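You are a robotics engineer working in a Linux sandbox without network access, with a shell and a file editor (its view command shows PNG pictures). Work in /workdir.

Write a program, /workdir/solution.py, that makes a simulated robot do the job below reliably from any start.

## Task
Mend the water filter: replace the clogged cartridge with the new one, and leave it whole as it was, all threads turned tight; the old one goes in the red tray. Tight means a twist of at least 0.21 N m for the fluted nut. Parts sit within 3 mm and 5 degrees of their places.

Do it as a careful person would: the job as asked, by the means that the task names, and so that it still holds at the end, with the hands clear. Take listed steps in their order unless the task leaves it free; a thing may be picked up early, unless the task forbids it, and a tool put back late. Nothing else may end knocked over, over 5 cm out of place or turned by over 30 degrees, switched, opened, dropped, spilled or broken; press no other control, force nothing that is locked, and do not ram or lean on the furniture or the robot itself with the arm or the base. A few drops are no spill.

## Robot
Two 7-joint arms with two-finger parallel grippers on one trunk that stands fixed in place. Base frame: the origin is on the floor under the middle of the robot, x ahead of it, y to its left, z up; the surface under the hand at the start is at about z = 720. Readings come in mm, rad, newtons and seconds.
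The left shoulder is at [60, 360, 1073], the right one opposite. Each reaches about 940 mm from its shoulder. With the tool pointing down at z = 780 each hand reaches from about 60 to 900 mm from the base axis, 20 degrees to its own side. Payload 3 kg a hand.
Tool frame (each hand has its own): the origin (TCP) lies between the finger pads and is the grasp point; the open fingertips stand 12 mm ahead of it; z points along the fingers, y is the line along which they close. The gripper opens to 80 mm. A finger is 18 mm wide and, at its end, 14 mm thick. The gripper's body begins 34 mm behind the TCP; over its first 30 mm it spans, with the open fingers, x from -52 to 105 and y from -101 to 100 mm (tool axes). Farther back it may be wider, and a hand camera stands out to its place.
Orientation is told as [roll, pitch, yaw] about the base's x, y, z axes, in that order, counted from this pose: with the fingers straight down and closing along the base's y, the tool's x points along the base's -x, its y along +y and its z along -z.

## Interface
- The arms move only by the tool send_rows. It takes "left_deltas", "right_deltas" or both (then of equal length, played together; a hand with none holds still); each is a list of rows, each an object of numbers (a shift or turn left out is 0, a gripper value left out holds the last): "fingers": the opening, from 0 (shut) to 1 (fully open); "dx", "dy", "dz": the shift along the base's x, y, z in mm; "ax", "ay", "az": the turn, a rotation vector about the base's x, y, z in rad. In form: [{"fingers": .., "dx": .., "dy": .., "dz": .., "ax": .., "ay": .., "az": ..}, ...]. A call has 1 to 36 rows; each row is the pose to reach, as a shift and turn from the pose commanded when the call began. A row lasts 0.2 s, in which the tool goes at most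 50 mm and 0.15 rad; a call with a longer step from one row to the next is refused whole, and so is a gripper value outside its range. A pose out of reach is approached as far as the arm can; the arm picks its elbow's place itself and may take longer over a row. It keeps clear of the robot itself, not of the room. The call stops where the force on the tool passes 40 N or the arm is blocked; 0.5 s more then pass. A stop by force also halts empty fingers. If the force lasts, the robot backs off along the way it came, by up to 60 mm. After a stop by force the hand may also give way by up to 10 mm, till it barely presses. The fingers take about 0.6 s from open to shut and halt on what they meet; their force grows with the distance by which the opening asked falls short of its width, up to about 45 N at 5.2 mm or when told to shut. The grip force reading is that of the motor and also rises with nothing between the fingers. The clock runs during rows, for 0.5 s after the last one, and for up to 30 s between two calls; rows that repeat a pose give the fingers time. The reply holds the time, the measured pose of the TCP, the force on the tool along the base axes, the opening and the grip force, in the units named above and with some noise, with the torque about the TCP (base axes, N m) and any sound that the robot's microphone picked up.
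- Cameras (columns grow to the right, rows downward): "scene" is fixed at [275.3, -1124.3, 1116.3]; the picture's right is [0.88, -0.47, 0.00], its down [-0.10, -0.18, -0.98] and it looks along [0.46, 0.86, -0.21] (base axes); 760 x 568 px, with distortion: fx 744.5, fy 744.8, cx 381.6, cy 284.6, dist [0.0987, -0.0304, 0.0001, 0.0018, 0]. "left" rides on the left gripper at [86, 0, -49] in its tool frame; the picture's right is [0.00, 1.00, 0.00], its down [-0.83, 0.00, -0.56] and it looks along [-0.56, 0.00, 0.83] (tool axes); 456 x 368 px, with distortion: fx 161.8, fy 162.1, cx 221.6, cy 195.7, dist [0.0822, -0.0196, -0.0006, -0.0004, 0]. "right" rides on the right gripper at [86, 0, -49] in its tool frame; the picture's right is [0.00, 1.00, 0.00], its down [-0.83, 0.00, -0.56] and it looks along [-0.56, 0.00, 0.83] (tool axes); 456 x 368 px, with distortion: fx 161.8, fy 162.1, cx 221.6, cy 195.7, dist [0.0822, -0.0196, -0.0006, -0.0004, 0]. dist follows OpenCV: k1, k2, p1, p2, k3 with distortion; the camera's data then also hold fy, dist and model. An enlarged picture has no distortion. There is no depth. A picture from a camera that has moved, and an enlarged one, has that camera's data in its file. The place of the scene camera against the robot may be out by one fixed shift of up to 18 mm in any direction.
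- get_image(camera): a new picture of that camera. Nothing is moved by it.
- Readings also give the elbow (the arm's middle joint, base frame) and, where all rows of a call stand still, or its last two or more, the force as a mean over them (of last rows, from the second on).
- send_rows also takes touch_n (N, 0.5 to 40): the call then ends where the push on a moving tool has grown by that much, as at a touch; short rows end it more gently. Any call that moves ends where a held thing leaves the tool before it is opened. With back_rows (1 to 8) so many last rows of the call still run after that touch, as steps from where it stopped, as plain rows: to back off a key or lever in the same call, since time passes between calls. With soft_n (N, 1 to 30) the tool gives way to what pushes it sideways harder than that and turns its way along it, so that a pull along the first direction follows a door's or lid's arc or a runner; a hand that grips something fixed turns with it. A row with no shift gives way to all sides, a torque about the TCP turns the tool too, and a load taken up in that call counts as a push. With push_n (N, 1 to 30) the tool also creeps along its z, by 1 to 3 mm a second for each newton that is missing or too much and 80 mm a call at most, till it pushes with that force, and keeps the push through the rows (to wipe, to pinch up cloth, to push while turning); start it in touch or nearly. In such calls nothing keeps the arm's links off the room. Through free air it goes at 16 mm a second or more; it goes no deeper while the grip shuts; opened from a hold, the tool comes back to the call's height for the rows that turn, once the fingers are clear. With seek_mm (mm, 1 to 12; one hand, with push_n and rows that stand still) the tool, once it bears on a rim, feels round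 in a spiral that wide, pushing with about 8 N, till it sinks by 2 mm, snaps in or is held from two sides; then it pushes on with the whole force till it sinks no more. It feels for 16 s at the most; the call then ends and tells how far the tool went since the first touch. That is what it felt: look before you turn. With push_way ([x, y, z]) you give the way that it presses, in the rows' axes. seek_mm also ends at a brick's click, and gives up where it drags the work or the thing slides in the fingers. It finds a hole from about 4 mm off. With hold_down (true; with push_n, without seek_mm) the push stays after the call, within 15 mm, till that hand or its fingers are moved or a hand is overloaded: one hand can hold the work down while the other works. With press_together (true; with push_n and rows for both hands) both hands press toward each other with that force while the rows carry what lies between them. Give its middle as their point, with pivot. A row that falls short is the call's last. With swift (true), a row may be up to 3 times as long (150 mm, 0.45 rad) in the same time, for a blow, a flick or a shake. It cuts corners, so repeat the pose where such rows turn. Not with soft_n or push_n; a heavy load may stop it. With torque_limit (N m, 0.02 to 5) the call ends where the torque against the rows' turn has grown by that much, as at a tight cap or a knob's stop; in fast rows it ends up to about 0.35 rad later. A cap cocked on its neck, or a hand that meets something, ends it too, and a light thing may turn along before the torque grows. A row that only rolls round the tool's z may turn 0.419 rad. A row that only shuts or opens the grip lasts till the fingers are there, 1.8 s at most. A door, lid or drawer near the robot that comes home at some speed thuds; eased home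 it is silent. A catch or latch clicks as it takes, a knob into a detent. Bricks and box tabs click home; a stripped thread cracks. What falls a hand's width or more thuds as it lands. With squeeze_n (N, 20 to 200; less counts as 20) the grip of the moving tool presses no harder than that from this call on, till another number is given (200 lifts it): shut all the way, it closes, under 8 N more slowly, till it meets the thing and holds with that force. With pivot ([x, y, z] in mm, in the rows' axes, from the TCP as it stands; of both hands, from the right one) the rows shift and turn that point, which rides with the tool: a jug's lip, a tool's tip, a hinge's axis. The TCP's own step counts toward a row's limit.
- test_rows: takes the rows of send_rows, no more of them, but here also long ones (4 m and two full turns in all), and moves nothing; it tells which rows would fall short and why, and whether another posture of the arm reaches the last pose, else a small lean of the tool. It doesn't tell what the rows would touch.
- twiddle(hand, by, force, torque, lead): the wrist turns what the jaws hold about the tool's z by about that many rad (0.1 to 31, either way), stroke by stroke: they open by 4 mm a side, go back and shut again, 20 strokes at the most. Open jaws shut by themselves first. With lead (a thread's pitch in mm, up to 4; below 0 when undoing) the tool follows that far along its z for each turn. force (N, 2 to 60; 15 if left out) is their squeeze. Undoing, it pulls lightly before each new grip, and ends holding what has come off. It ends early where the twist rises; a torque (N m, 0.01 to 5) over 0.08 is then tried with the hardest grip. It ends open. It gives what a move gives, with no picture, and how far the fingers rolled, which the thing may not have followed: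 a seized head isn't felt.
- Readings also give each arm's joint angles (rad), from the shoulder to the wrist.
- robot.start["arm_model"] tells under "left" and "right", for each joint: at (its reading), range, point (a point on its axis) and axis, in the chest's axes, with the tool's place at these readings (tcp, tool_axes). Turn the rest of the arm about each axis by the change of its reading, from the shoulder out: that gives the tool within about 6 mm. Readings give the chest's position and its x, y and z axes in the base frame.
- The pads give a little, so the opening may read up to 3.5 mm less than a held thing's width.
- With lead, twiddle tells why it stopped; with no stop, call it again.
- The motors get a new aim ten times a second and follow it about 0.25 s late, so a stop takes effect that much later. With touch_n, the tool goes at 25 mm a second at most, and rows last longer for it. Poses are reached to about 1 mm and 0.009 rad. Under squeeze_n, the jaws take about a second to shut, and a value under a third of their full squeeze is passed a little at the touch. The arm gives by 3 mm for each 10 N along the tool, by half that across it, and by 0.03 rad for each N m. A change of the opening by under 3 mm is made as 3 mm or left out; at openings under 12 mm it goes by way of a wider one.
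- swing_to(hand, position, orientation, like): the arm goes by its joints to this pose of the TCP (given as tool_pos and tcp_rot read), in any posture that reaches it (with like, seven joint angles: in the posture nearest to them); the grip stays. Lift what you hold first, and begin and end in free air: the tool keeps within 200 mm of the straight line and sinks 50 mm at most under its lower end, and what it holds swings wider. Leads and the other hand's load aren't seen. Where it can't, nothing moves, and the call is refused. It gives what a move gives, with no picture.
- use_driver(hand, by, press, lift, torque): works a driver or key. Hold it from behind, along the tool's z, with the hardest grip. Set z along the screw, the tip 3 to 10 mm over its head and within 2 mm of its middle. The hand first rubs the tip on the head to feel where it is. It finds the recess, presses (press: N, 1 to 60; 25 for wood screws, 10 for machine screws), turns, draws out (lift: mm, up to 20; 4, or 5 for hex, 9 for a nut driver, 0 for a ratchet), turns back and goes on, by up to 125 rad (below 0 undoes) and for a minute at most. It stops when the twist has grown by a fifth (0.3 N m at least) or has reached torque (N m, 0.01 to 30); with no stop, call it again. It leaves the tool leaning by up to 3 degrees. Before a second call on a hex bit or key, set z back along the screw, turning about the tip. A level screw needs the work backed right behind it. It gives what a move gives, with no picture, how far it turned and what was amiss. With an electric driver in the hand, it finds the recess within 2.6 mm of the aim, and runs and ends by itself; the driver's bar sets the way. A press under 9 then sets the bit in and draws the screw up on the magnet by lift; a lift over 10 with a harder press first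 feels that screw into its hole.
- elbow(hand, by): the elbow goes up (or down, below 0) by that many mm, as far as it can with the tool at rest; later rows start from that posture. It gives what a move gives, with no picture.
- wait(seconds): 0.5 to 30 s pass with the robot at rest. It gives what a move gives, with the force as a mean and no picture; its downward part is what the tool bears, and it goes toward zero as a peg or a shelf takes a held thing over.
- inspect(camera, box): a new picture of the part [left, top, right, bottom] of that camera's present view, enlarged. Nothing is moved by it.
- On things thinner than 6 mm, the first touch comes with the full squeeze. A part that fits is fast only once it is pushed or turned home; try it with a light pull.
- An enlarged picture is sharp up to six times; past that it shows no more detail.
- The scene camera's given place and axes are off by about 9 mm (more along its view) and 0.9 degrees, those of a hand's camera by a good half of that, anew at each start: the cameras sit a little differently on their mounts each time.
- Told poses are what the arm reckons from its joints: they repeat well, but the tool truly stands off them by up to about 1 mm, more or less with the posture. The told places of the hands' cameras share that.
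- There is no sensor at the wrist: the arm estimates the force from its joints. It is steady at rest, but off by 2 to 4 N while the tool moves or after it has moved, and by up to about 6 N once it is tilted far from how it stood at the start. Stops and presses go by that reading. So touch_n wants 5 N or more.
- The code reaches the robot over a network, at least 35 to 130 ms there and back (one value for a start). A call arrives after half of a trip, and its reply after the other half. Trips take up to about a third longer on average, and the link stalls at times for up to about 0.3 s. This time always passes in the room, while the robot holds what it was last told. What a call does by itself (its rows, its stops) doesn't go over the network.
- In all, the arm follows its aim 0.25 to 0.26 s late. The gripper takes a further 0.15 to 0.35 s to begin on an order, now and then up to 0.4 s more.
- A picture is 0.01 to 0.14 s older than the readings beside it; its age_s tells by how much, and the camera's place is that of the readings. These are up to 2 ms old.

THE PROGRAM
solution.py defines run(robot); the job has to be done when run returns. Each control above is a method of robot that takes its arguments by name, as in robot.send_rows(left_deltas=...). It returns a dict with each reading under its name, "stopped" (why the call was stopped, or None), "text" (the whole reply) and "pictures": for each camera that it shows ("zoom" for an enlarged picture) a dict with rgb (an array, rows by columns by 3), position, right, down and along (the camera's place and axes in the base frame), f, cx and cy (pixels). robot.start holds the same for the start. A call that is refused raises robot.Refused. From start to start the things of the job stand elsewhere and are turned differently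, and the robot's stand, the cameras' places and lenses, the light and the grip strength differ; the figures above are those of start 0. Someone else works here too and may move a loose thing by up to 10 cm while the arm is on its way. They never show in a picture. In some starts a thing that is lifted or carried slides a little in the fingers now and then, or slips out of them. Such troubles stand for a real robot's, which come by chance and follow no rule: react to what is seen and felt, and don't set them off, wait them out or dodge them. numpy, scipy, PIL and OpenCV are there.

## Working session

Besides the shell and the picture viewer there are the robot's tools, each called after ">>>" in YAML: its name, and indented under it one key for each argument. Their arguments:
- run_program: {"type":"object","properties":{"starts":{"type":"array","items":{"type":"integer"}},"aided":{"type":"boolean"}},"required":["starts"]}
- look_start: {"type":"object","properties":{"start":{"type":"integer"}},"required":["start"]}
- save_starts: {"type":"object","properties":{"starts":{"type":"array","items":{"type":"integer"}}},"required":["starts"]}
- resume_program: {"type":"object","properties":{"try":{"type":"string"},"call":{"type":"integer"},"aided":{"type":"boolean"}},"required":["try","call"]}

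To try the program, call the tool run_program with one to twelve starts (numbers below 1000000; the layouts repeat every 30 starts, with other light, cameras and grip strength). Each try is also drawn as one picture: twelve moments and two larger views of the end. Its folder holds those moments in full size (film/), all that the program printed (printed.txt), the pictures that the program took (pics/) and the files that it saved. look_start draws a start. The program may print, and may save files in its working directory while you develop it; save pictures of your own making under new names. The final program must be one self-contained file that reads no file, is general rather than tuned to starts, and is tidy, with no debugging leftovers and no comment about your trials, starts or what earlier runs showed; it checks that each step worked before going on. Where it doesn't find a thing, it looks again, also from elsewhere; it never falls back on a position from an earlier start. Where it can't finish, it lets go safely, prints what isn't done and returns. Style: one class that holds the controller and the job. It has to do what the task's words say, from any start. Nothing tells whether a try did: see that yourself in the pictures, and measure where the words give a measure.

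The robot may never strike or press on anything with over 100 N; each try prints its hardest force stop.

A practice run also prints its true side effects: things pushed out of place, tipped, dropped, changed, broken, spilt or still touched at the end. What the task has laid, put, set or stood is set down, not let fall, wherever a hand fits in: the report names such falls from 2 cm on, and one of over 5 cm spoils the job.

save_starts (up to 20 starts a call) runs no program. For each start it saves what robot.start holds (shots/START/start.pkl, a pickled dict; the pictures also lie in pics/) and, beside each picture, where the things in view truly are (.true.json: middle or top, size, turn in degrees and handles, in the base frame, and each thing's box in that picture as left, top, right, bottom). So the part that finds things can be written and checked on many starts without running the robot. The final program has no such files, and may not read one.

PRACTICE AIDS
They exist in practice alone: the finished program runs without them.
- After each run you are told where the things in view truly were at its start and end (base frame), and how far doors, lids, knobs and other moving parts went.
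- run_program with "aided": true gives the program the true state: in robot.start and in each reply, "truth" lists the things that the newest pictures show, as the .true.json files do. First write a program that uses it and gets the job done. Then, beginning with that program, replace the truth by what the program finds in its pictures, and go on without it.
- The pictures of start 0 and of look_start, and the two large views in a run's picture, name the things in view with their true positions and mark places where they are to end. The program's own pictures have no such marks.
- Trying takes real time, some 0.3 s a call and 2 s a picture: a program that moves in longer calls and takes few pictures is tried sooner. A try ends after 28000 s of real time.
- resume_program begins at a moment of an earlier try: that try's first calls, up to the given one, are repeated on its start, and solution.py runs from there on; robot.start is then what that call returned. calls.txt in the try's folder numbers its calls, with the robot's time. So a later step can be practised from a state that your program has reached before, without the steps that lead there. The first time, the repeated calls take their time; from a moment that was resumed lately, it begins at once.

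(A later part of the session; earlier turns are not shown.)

```bash
cd /workdir && wc -l dev/vis.py dev/job.py && cat build.sh && cat dev/job.py
```

```text
  444 dev/vis.py
 1040 dev/job.py
 1484 total
#!/bin/bash
cd /workdir
if [ "$1" = final ]; then cat dev/vis.py dev/job.py > solution.py; else cat dev/vis.py dev/job.py dev/debug.py $2 > solution.py; fi
python -m py_compile solution.py && wc -l solution.py


SIDES = {"left": 1, "right": -1}
FINGERS_DOWN = np.diag([-1.0, 1.0, -1.0])
ROW_TIME = 0.2
UPRIGHT = 0.97
ROD_TOP = 164.0
THREAD_START = 159.5
THREAD_PITCH = 1.25
TIGHTENING_TORQUE = 0.45
CRUISE = TABLE + 178
TRAY_FLOOR = 4.0
TRAY_HALF = np.array([72.0, 52.0])
LABELS = {"nut": "fluted nut", "housing": "housing", "cap": "sealing cap",
          "old": "clogged cartridge", "new": "new cartridge"}
STEPS = [("nut", "table"), ("housing", "table"), ("cap", "table"), ("old", "tray"),
         ("new", "rod"), ("cap", "rod"), ("housing", "rod"), ("nut", "rod")]

# Standing, a part is held with the fingertips `tips` over its foot, where it is `width` wide. Lying, it is
# carried at `balance` along its axis, or `shifts` from there, and stood up by its `end` (place and width) in a
# `swing` of so many degrees at most. The hand's pitches (degrees) are those for the rod, for the table, and for
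# the end of that swing.
GRIPS = {
    "nut": SimpleNamespace(tips=3, width=30, play=18, balance=11, shifts=[], end=(13, 30), swing=70,
                           rod=[0], table=[0, 25], stood=[28]),
    "cap": SimpleNamespace(tips=10, width=24, play=8, balance=4.5, shifts=[], end=(9, 38), swing=70,
                           rod=[0], table=[0], stood=[28]),
    "housing": SimpleNamespace(tips=109.5, width=34, play=18, balance=72, shifts=[24, -24, -48], end=(124, 34),
                               swing=90, rod=[0, 10, 20], table=[0, 10, 20, 30], stood=[32, 45, 55]),
    "old": SimpleNamespace(tips=62, width=44, play=18, balance=42, shifts=[16, -16, 32, -32], end=(77, 44),
                           swing=90, rod=[45, 40], table=[0, 15, 25, 35, 40, 45], stood=[32, 40, 45]),
}
GRIPS["new"] = GRIPS["old"]

# Where both hands look from for an overview: how far ahead, and how far to the left for each.
OVERVIEWS = [(640, (200, -250)), (720, (60, -100)), (560, (380, -450))]
# The hand's offset from the filter (outward, sideways, up), its pitch and its spin (degrees).
CALIBRATION_VIEWS = [((-20, 35, 235), 0, -70), ((-10, 0, 205), 0, 0), ((-20, -30, 235), 0, 80),
                     ((-30, 0, 240), 0, 150), ((-30, 0, 260), 0, 0), ((-45, 30, 230), 40, 0)]
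# Where a part is passed from hand to hand, and the spin and joint angles of each hand as it faces the other.
HANDOVER = np.array([660.0, 0.0, 1030.0])
FACING = {"left": (0.0, [0.2, 0.55, 0.1, 1.8, 1.75, 1.3, -0.8]),
          "right": (-1.55, [0.2, 0.55, 0.1, 1.8, 1.75, 1.3, 0.8])}
# Boxes in the tool frame: palm, palm's back, cable box, camera and flange.
HAND_BULK = [((-23, -102, -50), (23, 102, -34)), ((-32, -102, -105), (32, 102, -50)),
             ((-52, -25, -95), (0, 25, -55)), ((30, -22, -100), (114, 22, -58)), ((-55, -55, -260), (55, 55, -105))]
# Balls along the forearm: distance back from the wrist, offset toward the trunk, and radius.
FOREARM = np.array([(0, 0, 58), (0, 78, 56), (60, 92, 42), (120, 80, 44), (180, 45, 56), (240, 0, 62), (310, 0, 62)])


def attitude(heading, pitch, spin):
    """Tool axes (columns) of a hand spun about its fingers, pitched outward and then turned to heading."""
    angles = np.stack(np.broadcast_arrays(spin, -pitch, heading), -1)
    return Rotation.from_euler("zyz", angles).as_matrix() @ FINGERS_DOWN


def from_shoulder(hand, point):
    return point - np.array([60.0, 360.0 * SIDES[hand], 1073.0])


def bearing(hand, point):
    offset = from_shoulder(hand, point)
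    return np.arctan2(offset[..., 1], offset[..., 0])


def beside(hand, point, offset):
    """A point shifted outward from the hand's shoulder, to the left of that line, and upward."""
    heading = bearing(hand, point)
    return point + offset[0] * level(heading) + offset[1] * level(heading + np.pi / 2) + offset[2] * UP


def tool_at(hand, tcp, angles):
    """The fingers always stay in the upright plane through the shoulder, which keeps the arm in it too."""
    return attitude(bearing(hand, tcp), *angles)


def wound(hand, spin):
    """The same spin, counted the way that the last joint can reach it."""
    middle = -SIDES[hand] * np.pi / 4
    return middle + (spin - middle + np.pi) % (2 * np.pi) - np.pi


def arm_posture(hand, tcp, pitch):
    """The wrist's place, the direction up the forearm, and the reach (mm) left outward and inward."""
    upper, fore = 326.6, 392.8
    wrist = beside(hand, tcp, (-207 * np.sin(pitch) - 88 * np.cos(pitch), 0, 207 * np.cos(pitch) - 88 * np.sin(pitch)))
    stretch = np.linalg.norm(from_shoulder(hand, wrist), axis=-1)
    at_wrist = np.arccos(np.clip((fore ** 2 + stretch ** 2 - upper ** 2) / (2 * fore * stretch), -1, 1))
    slope = np.arcsin(from_shoulder(hand, wrist)[..., 2] / stretch) - at_wrist - 0.21
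    back = -np.cos(slope)[..., None] * level(bearing(hand, tcp)) - np.sin(slope)[..., None] * UP
    bend = pitch - np.pi / 2 - slope
    return wrist, back, upper + fore - stretch, np.minimum(stretch - 330, 450 * (0.576 - bend))


def hand_bulk(opening):
    return np.sort(np.array(hand_boxes(opening)[1:] + HAND_BULK), axis=1)


def hand_hang(angles, opening):
    """How far the hand's lowest point lies under the TCP."""
    return -(hand_bulk(opening) * attitude(0.0, *angles)[2]).min(1).sum(1).min()


def arm_room(hand, tcp, angles, opening, balls):
    """For each TCP and each ball (x, y, z, radius), the ball's distance (mm) from hand and forearm."""
    local = (balls[:, :3] - tcp[:, None]) @ tool_at(hand, tcp, angles)
    gaps = [np.linalg.norm(local - np.clip(local, low, high), axis=2) for low, high in hand_bulk(opening)]
    wrist, back, _, _ = arm_posture(hand, tcp, angles[0])
    inward = level(bearing(hand, tcp) - SIDES[hand] * np.pi / 2)
    gaps += [np.linalg.norm(balls[:, :3] - (wrist + along * back + aside * inward)[:, None], axis=2) - radius - 8
             for along, aside, radius in FOREARM]
    return np.min(gaps, axis=0) - balls[:, 3]


def size_of(name):
    return max(ring[0] for ring in SHAPES[name]), max(ring[2] for ring in SHAPES[name])


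def balls_along(points, radius):
    return np.c_[points, np.full(len(points), radius)]


def part_balls(name, foot, axis):
    radius, height = size_of(name)
    inset = min(radius, height) / 2
    return balls_along(foot + np.outer(np.linspace(inset, height - inset, int(height // 25) + 1), axis), radius)


def foot_offset(name, axis):
    """From the spot on the floor under a resting part's balance point to its foot."""
    return np.r_[-GRIPS[name].balance * axis[:2], depth_below(name, axis)]


def grip_point(name, axis, pitch, hold=None):
    """The TCP's offset from a resting part's spot, and the part's width there. Here x points outward.
    A lying part is gripped at `hold`: a place along its axis, and its width at that place."""
    grip = GRIPS[name]
    if abs(axis[2]) > UPRIGHT:
        tips, width = (grip.tips, grip.width) if axis[2] > 0 else (4, 2 * size_of(name)[0])
        rise = tips + 12 * np.cos(pitch) + 9 * abs(np.sin(pitch))
        return np.r_[(rise - grip.balance) * axis[:2] - [6.5 * np.sin(pitch), 0], rise], width
    return foot_offset(name, axis) + hold[0] * axis + (3.5 + 12 * max(pitch, 0)) * UP, hold[1]


def fits_in_hand(name, axis, angles, hold):
    """Whether the part stays clear of the palm."""
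    tool, offset = attitude(0.0, *angles), grip_point(name, axis, angles[0], hold)[0]
    return depth_below(name, axis @ tool) + (offset - foot_offset(name, axis)) @ tool[:, 2] < 32


def swing_up(name, axis):
    """The hand's swing that stands a lying part up. A low part drops flat by itself from the last few degrees."""
    return min(np.arctan2(np.hypot(*axis[:2]), axis[2]), np.radians(GRIPS[name].swing))


def opening_for(name, width):
    return width + (GRIPS[name].play if width == GRIPS[name].width else 18)


def ways_to_take(hand, name, axis, on_rod):
    """For each way: the hand's angles, those at which it can then set the part down, the part's axis after that,
    the hold, and how awkward that is. Here x points outward."""
    settings, heading = GRIPS[name], np.arctan2(axis[1], axis[0])
    for pitch in np.radians(settings.rod if on_rod else settings.table if axis[2] > UPRIGHT else [0, 15, 28]):
        if abs(axis[2]) > UPRIGHT:
            spins = SIDES[hand] * np.radians(np.arange(-180, 101, 20) if pitch == 0 else [0])
            for spin in spins:
                yield (pitch, spin), [(pitch, end) for end in spins], np.sign(axis[2]) * UP, None, 0
            continue
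        across = np.arctan2(axis[1], axis[0] * np.cos(pitch) + axis[2] * np.sin(pitch))
        for half, shift in itertools.product((0, np.pi), [0] + settings.shifts):
            start, hold = (pitch, wound(hand, across + half)), (settings.balance + shift, 2 * size_of(name)[0])
            if abs(start[1] + SIDES[hand] * np.pi / 4) < 2.7:
                ends, then = ([start], axis) if pitch else ([(0, wound(hand, half))], axis @ turn(heading * UP))
                yield start, ends, then, hold, 0.4 * abs(shift)
    if abs(axis[2]) < UPRIGHT and abs(heading) < 0.12:
        for end in np.radians(settings.stood):
            yield (end - swing_up(name, axis), 0), [(end, 0)], UP, settings.end, 0


def comfort(margin):
    """The worth of a margin: the first few millimetres count most."""
    return margin + 5 * np.minimum(margin, 10)


def best_of(moves):
    return max(moves, key=lambda move: move.merit, default=None)


class FilterRepair:
    """Takes the water filter apart, swaps its cartridge and builds it up again.

    A step that goes wrong raises RuntimeError; the job then takes stock afresh and tries again.
    A hand's angles are its pitch (outward from straight down) and its spin about the fingers.
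    """

    def __init__(self, robot):
        self.robot = robot
        self.reading = dict(robot.start)
        self.lenses = {hand: self.read_lens(hand) for hand in SIDES}
        self.mount_errors = {hand: np.zeros(6) for hand in SIDES}
        self.grid = table_grid(WORK_CENTRE, WORK_HALF, 5)
        self.bare = self.base = self.spout = self.tray = self.held = self.lost = self.working = None
        self.stack = ["base", "old", "cap", "housing", "nut"]
        self.parts = {}
        self.placed = {}
        self.above_rod = 0.0

    # ---- Moving ----

    def call(self, control, **arguments):
        try:
            reply = getattr(self.robot, control)(**arguments)
        except self.robot.Refused as refusal:
            raise RuntimeError(f"the robot refused a call ({refusal})") from refusal
        self.reading.update(reply)
        return reply

    def pose(self, hand):
        rotation = Rotation.from_euler("xyz", self.reading[f"{hand}_tcp_rot"]).as_matrix()
        return np.array(self.reading[f"{hand}_tool_pos"], float), rotation @ FINGERS_DOWN

    def gap(self, hand):
        return self.reading[f"{hand}_finger_gap"]

    def trim(self, hand):
        """The turn of the hand, in its own frame, that makes up for the lean of its load in the fingers."""
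        return turn(np.cross(self.held.axis, self.held.planned_axis)) if self.carries(hand) else np.eye(3)

    def tool_for(self, hand, tcp, angles):
        return tool_at(hand, tcp, angles) @ self.trim(hand)

    def angles(self, hand):
        position, tool = self.pose(hand)
        local = turn(-bearing(hand, position) * UP) @ tool @ self.trim(hand).T
        joints = self.reading[f"{hand}_joint angles"]
        spin, rough = np.arctan2(-local[1, 0], local[1, 1]), SIDES[hand] * (joints[6] + joints[4] * np.cos(joints[5]))
        return np.array([np.arctan2(local[0, 2], -local[2, 2]), spin + 2 * np.pi * round((rough - spin) / (2 * np.pi))])

    def glide(self, hand, goal, angles=None, speed=150, opening=None, **limits):
        """Moves in a straight line. Returns why the move was stopped, or None."""
        (start, tool), first = self.pose(hand), self.angles(hand)
        swing = np.zeros(2) if angles is None else angles - first
        askew = Rotation.from_matrix(tool @ self.tool_for(hand, start, first).T).as_rotvec()
        sweep = np.linalg.norm(swing) + abs(bearing(hand, goal) - bearing(hand, start)) + np.linalg.norm(askew)
        count = int(max(np.linalg.norm(goal - start) / (speed * ROW_TIME), sweep / 0.13)) + 1
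        for batch in np.array_split(np.arange(1, count + 1) / count, int(max(count / 35, sweep / 2.6)) + 1):
            position, tool = self.pose(hand)
            rows = []
            for share in [*batch, batch[-1]]:
                tcp, turned = start + share * (goal - start), tool
                if angles is not None:
                    turned = turn((1 - share) * askew) @ self.tool_for(hand, tcp, first + share * swing)
                step = np.r_[tcp - position, Rotation.from_matrix(turned @ tool.T).as_rotvec()]
                rows.append(dict(zip(("dx", "dy", "dz", "ax", "ay", "az"), step.tolist())))
            if opening is not None:
                rows[0]["fingers"] = opening / 80
            stopped = self.call("send_rows", **{f"{hand}_deltas": rows}, **limits)["stopped"]
            if stopped:
                return stopped
        return None

    def move(self, hand, goal, angles=None, speed=150, opening=None, within=5.0):
        """A move through free air, corrected until the hand is there. Going down among things, it stops at a touch."""
        for _ in range(3):
            among_things = goal[2] < min(self.pose(hand)[0][2] - 5, self.cruise_height(hand, self.angles(hand)) - 1)
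            stopped = self.glide(hand, goal, angles, speed, opening, **({"touch_n": 15} if among_things else {}))
            if stopped or "leant on" in self.reading["text"]:
                raise RuntimeError(f"a move of the {hand} hand failed ({stopped or 'the arm met something'})")
            miss = np.linalg.norm(self.pose(hand)[0] - goal)
            if miss < within:
                break
        if miss > max(within, 3.0):
            raise RuntimeError(f"the {hand} hand fell short of its goal")

    def feel_down(self, hand, goal, beyond, speed=15):
        """Lowers the hand to goal, or a little beyond, until it touches. Returns its height over goal."""
        for force in (6, 10):
            stopped = self.glide(hand, goal - beyond * UP, speed=speed, touch_n=force)
            height = self.pose(hand)[0][2] - goal[2]
            if height < 2 or "left the tool" in (stopped or ""):
                break
        return height

    def swing(self, hand, position, tool, joints):
        """Goes by the joints to a pose, in the posture nearest to the given one."""
        orientation = Rotation.from_matrix(tool @ FINGERS_DOWN).as_euler("xyz").tolist()
        stopped = self.call("swing_to", hand=hand, position=position.tolist(), orientation=orientation,
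                            like=joints)["stopped"]
< truncated lines 298-740 >
...load(self):
        return abs(self.gap(self.held.grip.hand) - self.held.width) < 6

    def check_load(self):
        if not self.has_load():
            raise RuntimeError(f"the {LABELS[self.held.name]} is not in the fingers")

    def reach_for(self, name, hand, angles, hold=None):
        """Looks at a part and brings the open fingers round it. Returns its foot, axis and width."""
        if name in self.stack:
            base = self.view_rod(hand, angles)
            foot = self.sight_on_seat(hand, name)
            if foot is None:
                foot = self.sight_on_rod(hand, name)
            if foot is None:
                self.stack.remove(name)
                self.lost = name
                raise RuntimeError(f"the {LABELS[name]} is not on the rod")
            part = SimpleNamespace(spot=foot, axis=UP)
            top = max(base[2] + ROD_TOP, self.top_of(name, part))
        else:
            self.sight_part(hand, name, angles)
            part = self.parts[name]
            top = self.top_of(name, part)
        offset, width = grip_point(name, part.axis @ turn(bearing(hand, part.spot) * UP), angles[0], hold)
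        tcp = beside(hand, part.spot, offset)
        self.move(hand, np.r_[tcp[:2], max(top + 22, tcp[2] + 10)], angles, 80, opening_for(name, width), within=0.4)
        on_shoulder = name == "cap" and part.axis[2] > UPRIGHT
        if self.feel_down(hand, tcp, 4 * on_shoulder, speed=12 if on_shoulder else 25) > 2:
            raise RuntimeError(f"the hand met something over the {LABELS[name]}")
        if on_shoulder:
            self.move(hand, np.r_[tcp[:2], self.pose(hand)[0][2] + 1], speed=10)
        return part.spot + foot_offset(name, part.axis), part.axis, width

    def take(self, name, grip):
        """Grips a part, unscrewing it if need be, and lifts it clear."""
        hand = grip.hand
        foot, axis, width = self.reach_for(name, hand, grip.start, grip.hold)
        offset = foot - self.pose(hand)[0]
        self.placed.pop(name, None)
        if name == "nut" and name in self.stack:
            self.unscrew(hand)
        else:
            self.set_fingers(hand, 0, squeeze_n=30)
        position = self.pose(hand)[0]
        planned = np.sign(axis[2]) * UP if abs(axis[2]) > UPRIGHT else axis
        self.note_load(name, grip, width, position + offset, axis, planned @ tool_at(hand, position, grip.start))
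        self.parts.pop(name, None)
        if name in self.stack:
            self.stack.remove(name)
            self.above_rod = 0.0
        self.check_load()
        self.rise(hand, position[2] + 10, speed=15)
        self.rise(hand, self.cruise_height(hand, grip.start), speed=70)
        self.check_load()

    def unscrew(self, hand):
        for _ in range(5):
            reply = self.call("twiddle", hand=hand, by=-31, force=25, torque=1.0, lead=-THREAD_PITCH)
            if "come off" in (reply["stopped"] or "") or self.gap(hand) < 10:
                return
        raise RuntimeError("the nut did not come off")

    def run_down(self, hand):
        """Turns the nut down its thread until it bears on the housing."""
        self.reach_for("nut", hand, np.zeros(2))
        for _ in range(4):
            if self.call("twiddle", hand=hand, by=31, force=20, torque=0.18, lead=THREAD_PITCH)["stopped"]:
                return self.let_go(hand, opening_for("nut", GRIPS["nut"].width), self.base[2] + ROD_TOP + 10)
        raise RuntimeError("the nut did not run down its thread")

    def tighten(self, hand):
        """Gives the nut its last twist, bearing down on it so that the filter doesn't turn along."""
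        rows = [{"az": -0.02 * k} for k in range(1, 37)]
        for _ in range(4):
            self.reach_for("nut", hand, np.zeros(2))
            self.set_fingers(hand, 0, squeeze_n=200)
            self.call("send_rows", **{f"{hand}_deltas": [{"dz": -1.5, "az": -0.005}, {"dz": -3.0, "az": -0.01}]})
            stopped = self.call("send_rows", **{f"{hand}_deltas": rows}, torque_limit=TIGHTENING_TORQUE)["stopped"]
            self.let_go(hand, opening_for("nut", GRIPS["nut"].width), self.base[2] + ROD_TOP + 5)
            if "torque" in (stopped or ""):
                return
        raise RuntimeError("the nut did not become tight")

    def hand_over(self, move):
        """Turns an upside-down part over: the other hand takes it from the far side, with its fingers crosswise."""
        giver = move.grip.hand
        taker = next(hand for hand in SIDES if hand != giver)
        for hand in (giver, taker):
            self.park(hand)
        homes = {hand: (*self.pose(hand), self.reading[f"{hand}_joint angles"]) for hand in (taker, giver)}
        try:
            for hand, (spin, joints) in FACING.items():
                tool = turn([-SIDES[hand] * np.pi / 2, 0, 0]) @ attitude(0.0, 0.0, spin)
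                if hand == giver:
                    tool = tool @ turn(np.cross(self.held.axis, UP))
                self.swing(hand, HANDOVER + [0, 45 * SIDES[hand], 0], tool, joints)
            self.pass_load(giver, taker)
        finally:
            for hand, home in homes.items():
                if not self.carries(hand):
                    self.set_fingers(hand, 70)
                self.glide(hand, self.pose(hand)[0] + [0, 60 * SIDES[hand], 0], speed=50)
                self.swing(hand, *home)
        self.check_load()

    def pass_load(self, giver, taker):
        """With the hands face to face, the taker closes on the part before the giver lets go."""
        self.check_load()
        (position, tool), name = self.pose(giver), self.held.name
        foot, axis = position + tool @ self.held.foot, tool @ self.held.axis
        offset, width = grip_point(name, UP, 0.0)
        goal = foot + offset[2] * axis
        self.move(taker, goal + 25 * axis, speed=50, opening=opening_for(name, width), within=0.5)
        self.glide(taker, goal - 4 * (name == "cap") * axis, speed=10, touch_n=6)
        if (self.pose(taker)[0] - goal) @ axis > 2:
            raise RuntimeError(f"the {taker} hand met something at the {LABELS[name]}")
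        self.set_fingers(taker, 0, squeeze_n=30)
        if abs(self.gap(taker) - width) > 6:
            raise RuntimeError(f"the {taker} hand did not get hold of the {LABELS[name]}")
        self.set_fingers(giver, 70)
        grip = SimpleNamespace(hand=taker, start=np.zeros(2), ends=[(0.0, 0.0)], axis=UP, hold=None, margin=30, strain=0)
        self.note_load(name, grip, width, foot, axis, -UP)

    def let_go(self, hand, opening, top):
        """Opens the fingers and draws them up past the height top."""
        self.set_fingers(hand, opening)
        self.held = None
        self.rise(hand, top + 22, speed=50)

    def set_down(self, move):
        """Sets the held part down on the table or in the tray."""
        name, hand, spot = move.name, move.grip.hand, move.spot
        over = beside(hand, spot, grip_point(name, move.grip.axis, move.angles[0], move.grip.hold)[0]) + 45 * UP
        self.travel(hand, over, move.angles)
        self.check_load()
        if move.site == "tray":
            pic, ring = self.look(hand), spot + 28 * level(np.radians(np.arange(0, 360, 10)))
            if (colour_at(pic, "red", ring)[in_view(pic, ring)] < 0.5).sum() > 0.3 * len(ring):
                raise RuntimeError("the tray is not where it was")
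        self.gauge_load()
        position = self.pose(hand)[0]
        tool = self.tool_for(hand, position, move.angles)
        tcp = np.r_[position[:2], spot[2] + depth_below(name, tool @ self.held.axis) - tool[2] @ self.held.foot]
        self.move(hand, tcp + 12 * UP, move.angles, speed=50)
        height = self.feel_down(hand, tcp, 7)
        self.check_load()
        if height > 8:
            raise RuntimeError(f"something is in the way of the {LABELS[name]}")
        self.note(name, tcp + tool @ self.held.foot, turn(bearing(hand, position) * UP) @ move.grip.axis)
        self.let_go(hand, opening_for(name, self.held.width), self.top_of(name, self.parts[name]))
        self.sight_part(hand, name, move.angles)

    def slide_down(self, hand, goal):
        """Lowers a part along the rod; where it catches, it feels for the way on. Returns whether it got there."""
        for force in (7, 12, 20):
            self.glide(hand, goal - 4 * UP, speed=15, touch_n=force)
            self.check_load()
            if self.pose(hand)[0][2] > goal[2] + 2:
                self.call("send_rows", **{f"{hand}_deltas": [{}] * 2}, push_n=8, seek_mm=3, push_way=[0, 0, -1])
            position = self.pose(hand)[0]
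            if position[2] < goal[2] + 2:
                return True
            goal = np.r_[position[:2], goal[2]]
        return False

    def thread_on(self, move):
        """Lowers the held part over the rod onto its seat; the nut is screwed on."""
        name, hand, angles = move.name, move.grip.hand, move.angles
        seat = THREAD_START if name == "nut" else SEATS[name]
        for _ in range(3):
            aside = beside(hand, self.base, (-25 - 50 * np.sin(angles[0]), -95 * SIDES[hand], 0))
            self.travel(hand, np.r_[aside[:2], self.cruise_height(hand, angles)], angles)
            self.check_load()
            base = self.sight_base(hand)
            self.gauge_load()
            tcp = base + seat * UP - self.tool_for(hand, base, angles) @ self.held.foot
            entry = tcp + (ROD_TOP - seat) * UP
            self.move(hand, entry + 13 * UP, angles, speed=100)
            self.move(hand, entry + 8 * UP, angles, speed=30, within=0.3)
            if self.slide_down(hand, tcp):
                break
            self.rise(hand, entry[2] + 13, speed=30)
        else:
            raise RuntimeError(f"the {LABELS[name]} does not go over the rod")
        self.stack.append(name)
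        self.let_go(hand, opening_for(name, self.held.width), base[2] + ROD_TOP + 10)
        if name == "nut":
            self.run_down(hand)
            self.tighten(hand)
        base = self.view_rod(hand, angles)
        foot = self.sight_on_seat(hand, name)
        if foot is None or abs(foot[2] - base[2] - SEATS[name]) > 2.2:
            raise RuntimeError(f"the {LABELS[name]} is not on its seat")

    # ---- The job ----

    def get_clear(self):
        """After a setback: keeps a part that is still held, opens empty fingers, and lifts the hand."""
        hand = self.working
        if self.held and not self.has_load():
            self.lost, self.held = self.held.name, None
            self.above_rod = min(size_of(self.lost)[1], 85)
        if hand:
            if not self.carries(hand):
                self.set_fingers(hand, min(80, max(self.gap(hand) + 10, 50)))
            self.rise(hand, self.cruise_height(hand, self.angles(hand)), speed=50)

    def take_stock(self):
        """Checks the filter and every loose part that has a known place."""
        with contextlib.suppress(RuntimeError):
            self.find_base()
        if self.lost:
            self.search_rod(self.lost)
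            self.lost = None
        for name, part in list(self.parts.items()):
            hand = self.nearer_hand(part.spot)
            if np.hypot(*from_shoulder(hand, part.spot)[:2]) < 880:
                with contextlib.suppress(RuntimeError):
                    self.sight_part(hand, name, np.zeros(2), close=False)
            if name not in self.parts:
                self.placed.pop(name, None)

    def lies_at(self, name, site):
        return name in self.parts and (site == "table" or site == "tray" and self.over_tray(self.parts[name].spot, 15))

    def advance(self, name, site):
        """One move that brings a part nearer to the rod, the table or the tray."""
        if self.held and self.held.name != name:
            name, site = self.held.name, "table"
        missing = [other for other in LABELS if other not in self.stack + list(self.parts) and not self.held]
        for other in missing:
            if not self.search_table(other) and other == name:
                self.lost = name
                raise RuntimeError(f"the {LABELS[name]} was not found")
        move = self.plan(name, site) or self.plan_clearing(name, site)
        if not move and self.lies_at(name, site):
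            self.placed[name] = site
            return
        if not move:
            raise RuntimeError(f"no hand can move the {LABELS[name]}")
        if not self.held:
            self.take(move.name, move.grip)
        {"rod": self.thread_on, "hand": self.hand_over}.get(move.site, self.set_down)(move)
        if abs(move.grip.axis[2]) > UPRIGHT:
            self.placed[move.name] = move.site

    def prepare(self):
        """Finds the filter and the tray, and calibrates both hand cameras on the filter."""
        self.find_base()
        for hand in sorted(SIDES, key=lambda hand: hand != self.working):
            if not self.mount_errors[hand].any():
                self.calibrate(hand)
        for view in OVERVIEWS:
            if self.tray is None:
                self.overview(view)
        if self.tray is None:
            raise RuntimeError("the red tray was not found")

    def persist(self, step, attempts):
        """Carries out a step; after a setback it takes stock and tries again."""
        for attempt in range(attempts):
            try:
                if attempt:
                    self.get_clear()
                    self.take_stock()
                return step()
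            except RuntimeError as setback:
                last = setback
        raise last

    def bring(self, name, site):
        for _ in range(8):
            if self.placed.get(name) == site:
                return
            self.advance(name, site)
        raise RuntimeError(f"the {LABELS[name]} does not get to the {site}")

    def check_tray(self):
        """Looks whether the old cartridge still stands in the tray, and puts it there again if not."""
        self.take_stock()
        if not self.lies_at("old", "tray"):
            self.placed.pop("old", None)
        self.bring("old", "tray")

    def withdraw(self):
        """Sets down what is still held and draws the hand back."""
        with contextlib.suppress(RuntimeError):
            self.get_clear()
            self.persist(lambda: self.held and self.advance(self.held.name, "table"), 4)
        with contextlib.suppress(RuntimeError):
            if self.working:
                self.park(self.working)

    def mend(self):
        try:
            self.persist(self.prepare, 3)
            for name, site in STEPS:
                self.persist(lambda: self.bring(name, site), 8)
            self.persist(self.check_tray, 3)
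        except RuntimeError as setback:
            undone = [f"{LABELS[name]} to the {site}" for name, site in STEPS
                      if site != "table" and self.placed.get(name) != site]
            print(f"Stopped: {setback}. Not done: {', '.join(undone) or 'the last check'}.")
        self.withdraw()


def run(robot):
    FilterRepair(robot).mend()
```

```bash
cd /workdir && sed -n 296,530p dev/job.py
```

```text
    def carries(self, hand):
        return self.held is not None and self.held.grip.hand == hand

    def cruise_height(self, hand, angles):
        """Height at which the hand and its load pass over everything."""
        hang = hand_hang(angles, 80)
        if self.carries(hand):
            tool = attitude(0.0, *angles) @ self.trim(hand)
            hang = max(hang, depth_below(self.held.name, tool @ self.held.axis) - tool[2] @ self.held.foot)
        return CRUISE + self.above_rod + hang

    def pulled_in(self, hand, goal, angles):
        """The goal, drawn toward the shoulder as far as the arm's length requires."""
        while arm_posture(hand, goal, angles[0])[2] < 5 and np.hypot(*from_shoulder(hand, goal)[:2]) > 400:
            goal = beside(hand, goal, (-2, 0, 0))
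        return goal

    def rise(self, hand, height, speed=80):
        position = self.pose(hand)[0]
        if position[2] < height - 1:
            self.move(hand, self.pulled_in(hand, np.r_[position[:2], height], self.angles(hand)), speed=speed)

    def travel(self, hand, goal, angles, opening=None):
        """Up, across and down, with the other hand out of the way."""
        if self.working not in (None, hand):
            self.park(self.working)
        self.working = hand
        goal, now = self.pulled_in(hand, goal, angles), self.angles(hand)
        if np.linalg.norm((goal - self.pose(hand)[0])[:2]) > 10 or np.abs(now - angles).max() > 0.1:
            height = max(self.cruise_height(hand, now), self.cruise_height(hand, angles))
            self.rise(hand, height)
            self.move(hand, self.pulled_in(hand, np.r_[goal[:2], max(goal[2], height)], angles), angles, opening=opening)
            if goal[2] > height:
                return
        self.move(hand, goal, angles, speed=100, opening=opening)

    def park(self, hand):
        """Draws a hand back, high over its own side. A load keeps its attitude."""
        self.working = hand
        pitch = self.angles(hand)[0] if self.carries(hand) else 0.0
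        self.travel(hand, np.array([520.0 + 100 * max(pitch, 0), 400.0 * SIDES[hand], 1080.0]), np.array([pitch, 0.0]))
        self.working = None

    # ---- Looking ----

    def read_lens(self, hand):
        """A hand camera's data, with its told place in the tool frame."""
        raw = self.call("get_image", camera=hand)["pictures"][hand]
        tcp, tool = self.pose(hand)
        return SimpleNamespace(
            eye=(raw["position"] - tcp) @ tool, axes=np.array([raw["right"], raw["down"], raw["along"]]) @ tool,
            f=raw["f"], centre=np.array([raw["cx"], raw["cy"]]), bend=raw.get("dist", [0, 0])[:2],
            size=np.array(raw["rgb"].shape[1::-1]), tint=None)

    def frame(self, hand, tcp, tool, middle, radius):
        """The box round a ball in the camera's view, or None if its middle is out of view."""
        lens = self.lenses[hand]
        local = lens.axes @ ((middle - tcp) @ tool - lens.eye) - self.mount_errors[hand][:3]
        if local[2] < 0.45 * np.linalg.norm(local):
            return None
        slope = local[:2] / local[2]
        square = slope @ slope
        pixel = lens.centre + lens.f * slope * (1 + lens.bend[0] * square + lens.bend[1] * square ** 2)
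        if (pixel < 5).any() or (pixel > lens.size - 5).any():
            return None
        half = np.minimum(lens.size / lens.size[1] * max(30, lens.f * radius / local[2]), lens.size / 2)
        pixel = np.clip(pixel, half, lens.size - half)
        return [int(round(v)) for v in np.r_[pixel - half, pixel + half]]

    def look(self, hand, middle=None, radius=None, mask_load=True):
        """An undistorted picture of a ball, or of the camera's whole view."""
        box = [0, 0, *self.lenses[hand].size.tolist()]
        if middle is not None:
            box = self.frame(hand, *self.pose(hand), middle, radius) or box
        raw = self.call("inspect", camera=hand, box=box)["pictures"]["zoom"]
        boxes = hand_boxes(self.gap(hand))
        if self.carries(hand) and mask_load:
            radius, height = size_of(self.held.name)
            ends = self.held.foot + np.outer([0, height], self.held.axis)
            spread = radius * np.sqrt(np.maximum(1 - self.held.axis ** 2, 0)) + 1
            boxes.append((ends.min(0) - spread, ends.max(0) + spread))
        return make_picture(raw, *self.pose(hand), boxes, self.mount_errors[hand], self.lenses[hand].tint)

    def overview(self, view):
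        """Pictures from high up by the free hands. They show where the table is bare and where the tray is."""
        ahead, pics = view[0], []
        for hand, aside in zip(SIDES, view[1]):
            if not self.carries(hand):
                self.travel(hand, np.array([ahead, aside, 1060.0]), np.zeros(2), opening=80)
                pics.append(self.look(hand))
                pics[-1].tint = self.lenses[hand].tint = table_tint(pics[-1])
        seen = np.array([in_view(pic, self.grid) for pic in pics])
        bare = (seen & np.array([colour_at(pic, "table", self.grid) > 0.5 for pic in pics])).any(0)
        self.bare = bare if self.bare is None else np.where(seen.any(0), bare, self.bare)
        trays = [(np.linalg.norm(tray[0] - pic.eye), tray) for pic in pics for tray in [find_tray(pic)] if tray]
        if trays:
            self.tray = min(trays, key=lambda entry: entry[0])[1]
        return pics

    def nearer_hand(self, point):
        free = [hand for hand in SIDES if not self.carries(hand)]
        return min(free, key=lambda hand: np.linalg.norm(from_shoulder(hand, point)))

    def fit_base(self, hand, guess, shift, lean=0.0):
        """The filter's foot, from where the hand is: by all that should be on it, or else by its disc alone."""
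        pic = self.look(hand, guess + 90 * UP, 95)
        for shape in (stack(self.stack), SHAPES["base"][:2]):
            fit = fit_shape(pic, shape, guess, UP, shift, lean)
            if fit.score > 0.42:
                self.base = np.r_[fit.foot[:2], TABLE]
                return fit.foot
        return None

    def find_base(self):
        """Finds the filter's foot and the heading of its spout."""
        feet = self.grid.reshape(-1, 3)
        for view in OVERVIEWS:
            scores = np.max([disc_score(pic, feet) for pic in self.overview(view)], axis=0)
            scores[feet[:, 0] > 930] = 0
            for _ in range(3):
                foot = feet[scores.argmax()]
                scores[np.linalg.norm(feet - foot, axis=1) < 60] = 0
                hand = self.nearer_hand(foot)
                self.travel(hand, beside(hand, foot, (-20, 0, 290)), np.zeros(2), opening=80)
                foot = self.fit_base(hand, foot, (25, 25, 12), 0.015)
                if foot is not None:
                    pic = self.look(hand, foot + 60 * UP, 170)
                    self.spout = max(np.radians(np.arange(-180, 180, 2)), key=lambda a: spout_score(pic, foot, a))
                    return
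        raise RuntimeError("the filter was not found")

    def calibrate(self, hand):
        """Finds the error of a hand's camera, and the filter's exact place, from views all round it."""
        pics, middle = [], self.base + 130 * UP
        for offset, pitch, spin in CALIBRATION_VIEWS:
            angles = np.radians([pitch, -SIDES[hand] * spin])
            goal = self.pulled_in(hand, beside(hand, self.base, offset), angles)
            if self.frame(hand, goal, tool_at(hand, goal, angles), middle, 66):
                self.travel(hand, goal, angles, opening=80)
                pics.append(self.look(hand, middle, 66))
        error, foot, scores = solve_mount(pics, stack(self.stack), self.base)
        if np.median(scores) < 0.5:
            raise RuntimeError(f"the {hand} camera could not be calibrated")
        self.mount_errors[hand], self.base = error, np.r_[foot[:2], TABLE]

    def sight_base(self, hand):
        foot = self.fit_base(hand, self.base, (8, 8, 1))
        if foot is None:
            raise RuntimeError("the filter is not as it was left")
        return foot

    def view_rod(self, hand, angles):
        over = (-55 * np.sin(angles[0]), 0, ROD_TOP + self.above_rod + 50)
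        self.travel(hand, beside(hand, self.base, over), angles, opening=80)
        return self.sight_base(hand)

    def sight_on_seat(self, hand, name):
        """A part's foot if it is on its seat on the rod or a little above, else None."""
        (radius, height), foot = size_of(name), self.base + (SEATS[name] + 4.5) * UP
        pic = self.look(hand, foot + height / 2 * UP, np.hypot(radius, 0.3 * height + 4.5) + 6)
        fit = fit_shape(pic, SHAPES[name], foot, UP, (3, 3, 7.5))
        return fit.foot if fit.score > 0.5 else None

    def sight_on_rod(self, hand, name):
        """The point straight under a part's top, at its foot's level, however it hangs on the rod; else None."""
        (radius, height), play = size_of(name), (ROD_TOP - SEATS[name]) / 2 + 2
        foot, shape = self.base + (ROD_TOP - play) * UP, [ring for ring in SHAPES[name] if ring[3] != "clear"]
        pic = self.look(hand, foot + height / 2 * UP, np.hypot(radius, 0.6 * (height / 2 + play)) + 6)
        foot = fit_shape(pic, shape, foot, UP, (10, 10, play)).foot
        fit = fit_shape(pic, shape, foot, UP, (4, 4, 4), 0.15, pivot=foot + height * UP)
        return fit.foot + height * (fit.axis - UP) if fit.score > 0.55 and colours_agree(pic, name, fit) else None

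    def over_tray(self, point, inset=0):
        middle, heading = self.tray
        return (np.abs(level(heading + np.array([0, np.pi / 2])) @ (point - middle)) < TRAY_HALF - inset).all()

    def floor_at(self, point):
        """The height of what a part rests on at a point: the filter's disc, the tray or the table."""
        if np.hypot(*(point - self.base)[:2]) < 62:
            return TABLE + SEATS["old"]
        return TABLE + TRAY_FLOOR * self.over_tray(point)

    def top_of(self, name, part):
        return part.spot[2] + depth_below(name, part.axis) + depth_below(name, -part.axis)

    def note(self, name, foot, axis):
        self.parts[name] = SimpleNamespace(spot=foot - foot_offset(name, axis), axis=axis)

    def sight_part(self, hand, name, angles, close=True):
        """Looks at a loose part, from close by where there is room, and corrects its place or forgets it."""
        part, (radius, height) = self.parts[name], size_of(name)
        lowest, safe = self.top_of(name, part) + hand_hang(angles, 80) + 25, self.cruise_height(hand, angles)
        for z in [*(np.arange(lowest, safe, 15) if close else []), safe]:
            tcp = self.pulled_in(hand, np.r_[part.spot[:2], z], angles)
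            if arm_room(hand, tcp[None], angles, 80, self.obstacles(name, False)).min() > 8:
                break
        self.travel(hand, tcp, angles, opening=80)
        foot = part.spot + foot_offset(name, part.axis)
        middle = foot + height / 2 * part.axis
        pic = self.look(hand, middle, np.hypot(radius, height / 2) + 12)
        lying = abs(part.axis[2]) < UPRIGHT
        fit = fit_shape(pic, SHAPES[name], foot, part.axis, (8, 8, 2), 0.1 * lying, UP, middle)
        if fit.score < 0.55 or abs(fit.foot[2] - foot[2]) > 4:
            del self.parts[name]
            raise RuntimeError(f"the {LABELS[name]} is not where it was")
        self.note(name, fit.foot, np.r_[np.hypot(*part.axis[:2]) * unit(fit.axis[:2]), part.axis[2]])

    def identify(self, name, point):
        """Looks from near by at a patch of the part's colours, and notes the part if it is that."""
        hand = self.nearer_hand(point)
        self.travel(hand, np.r_[beside(hand, point, (-15, 0, 0))[:2], CRUISE + 15], np.zeros(2), opening=80)
        wide = self.look(hand, point, 130)
        near = [patch for _, patch in patches(wide, name, self.known_balls(name)) if np.linalg.norm(patch - point) < 110]
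        for patch in near[:2]:
            middle = at_height(wide, project(wide, patch), TABLE + size_of(name)[1] / 2)
            pic = self.look(hand, middle, 0.75 * size_of(name)[1] + 25)
            fit = fit_patch(pic, name, project(pic, middle), self.floor_at(middle))
            if fit.score < 0.65 and name in PROPPED_SLOPES:
                fit = max(fit, fit_propped(pic, name, project(pic, middle)), key=lambda fit: fit.score)
            if fit.score > 0.58 and colours_agree(pic, name, fit):
                self.note(name, fit.foot, fit.axis)
                return True
        return False

    def search_rod(self, name):
        """Looks from high up whether a lost part is on the rod, and how far it stands above the tip."""
        hand = self.nearer_hand(self.base)
        for spin in (0.0, -1.3 * SIDES[hand]):
            self.travel(hand, beside(hand, self.base, (-40, 0, ROD_TOP + 135)), np.array([0.0, spin]), opening=80)
            foot = self.sight_on_rod(hand, name)
            if foot is not None:
                self.stack.append(name)
                self.above_rod = max(foot[2] + size_of(name)[1] - TABLE - ROD_TOP, 0.0)
                return
        self.above_rod = 0.0
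```

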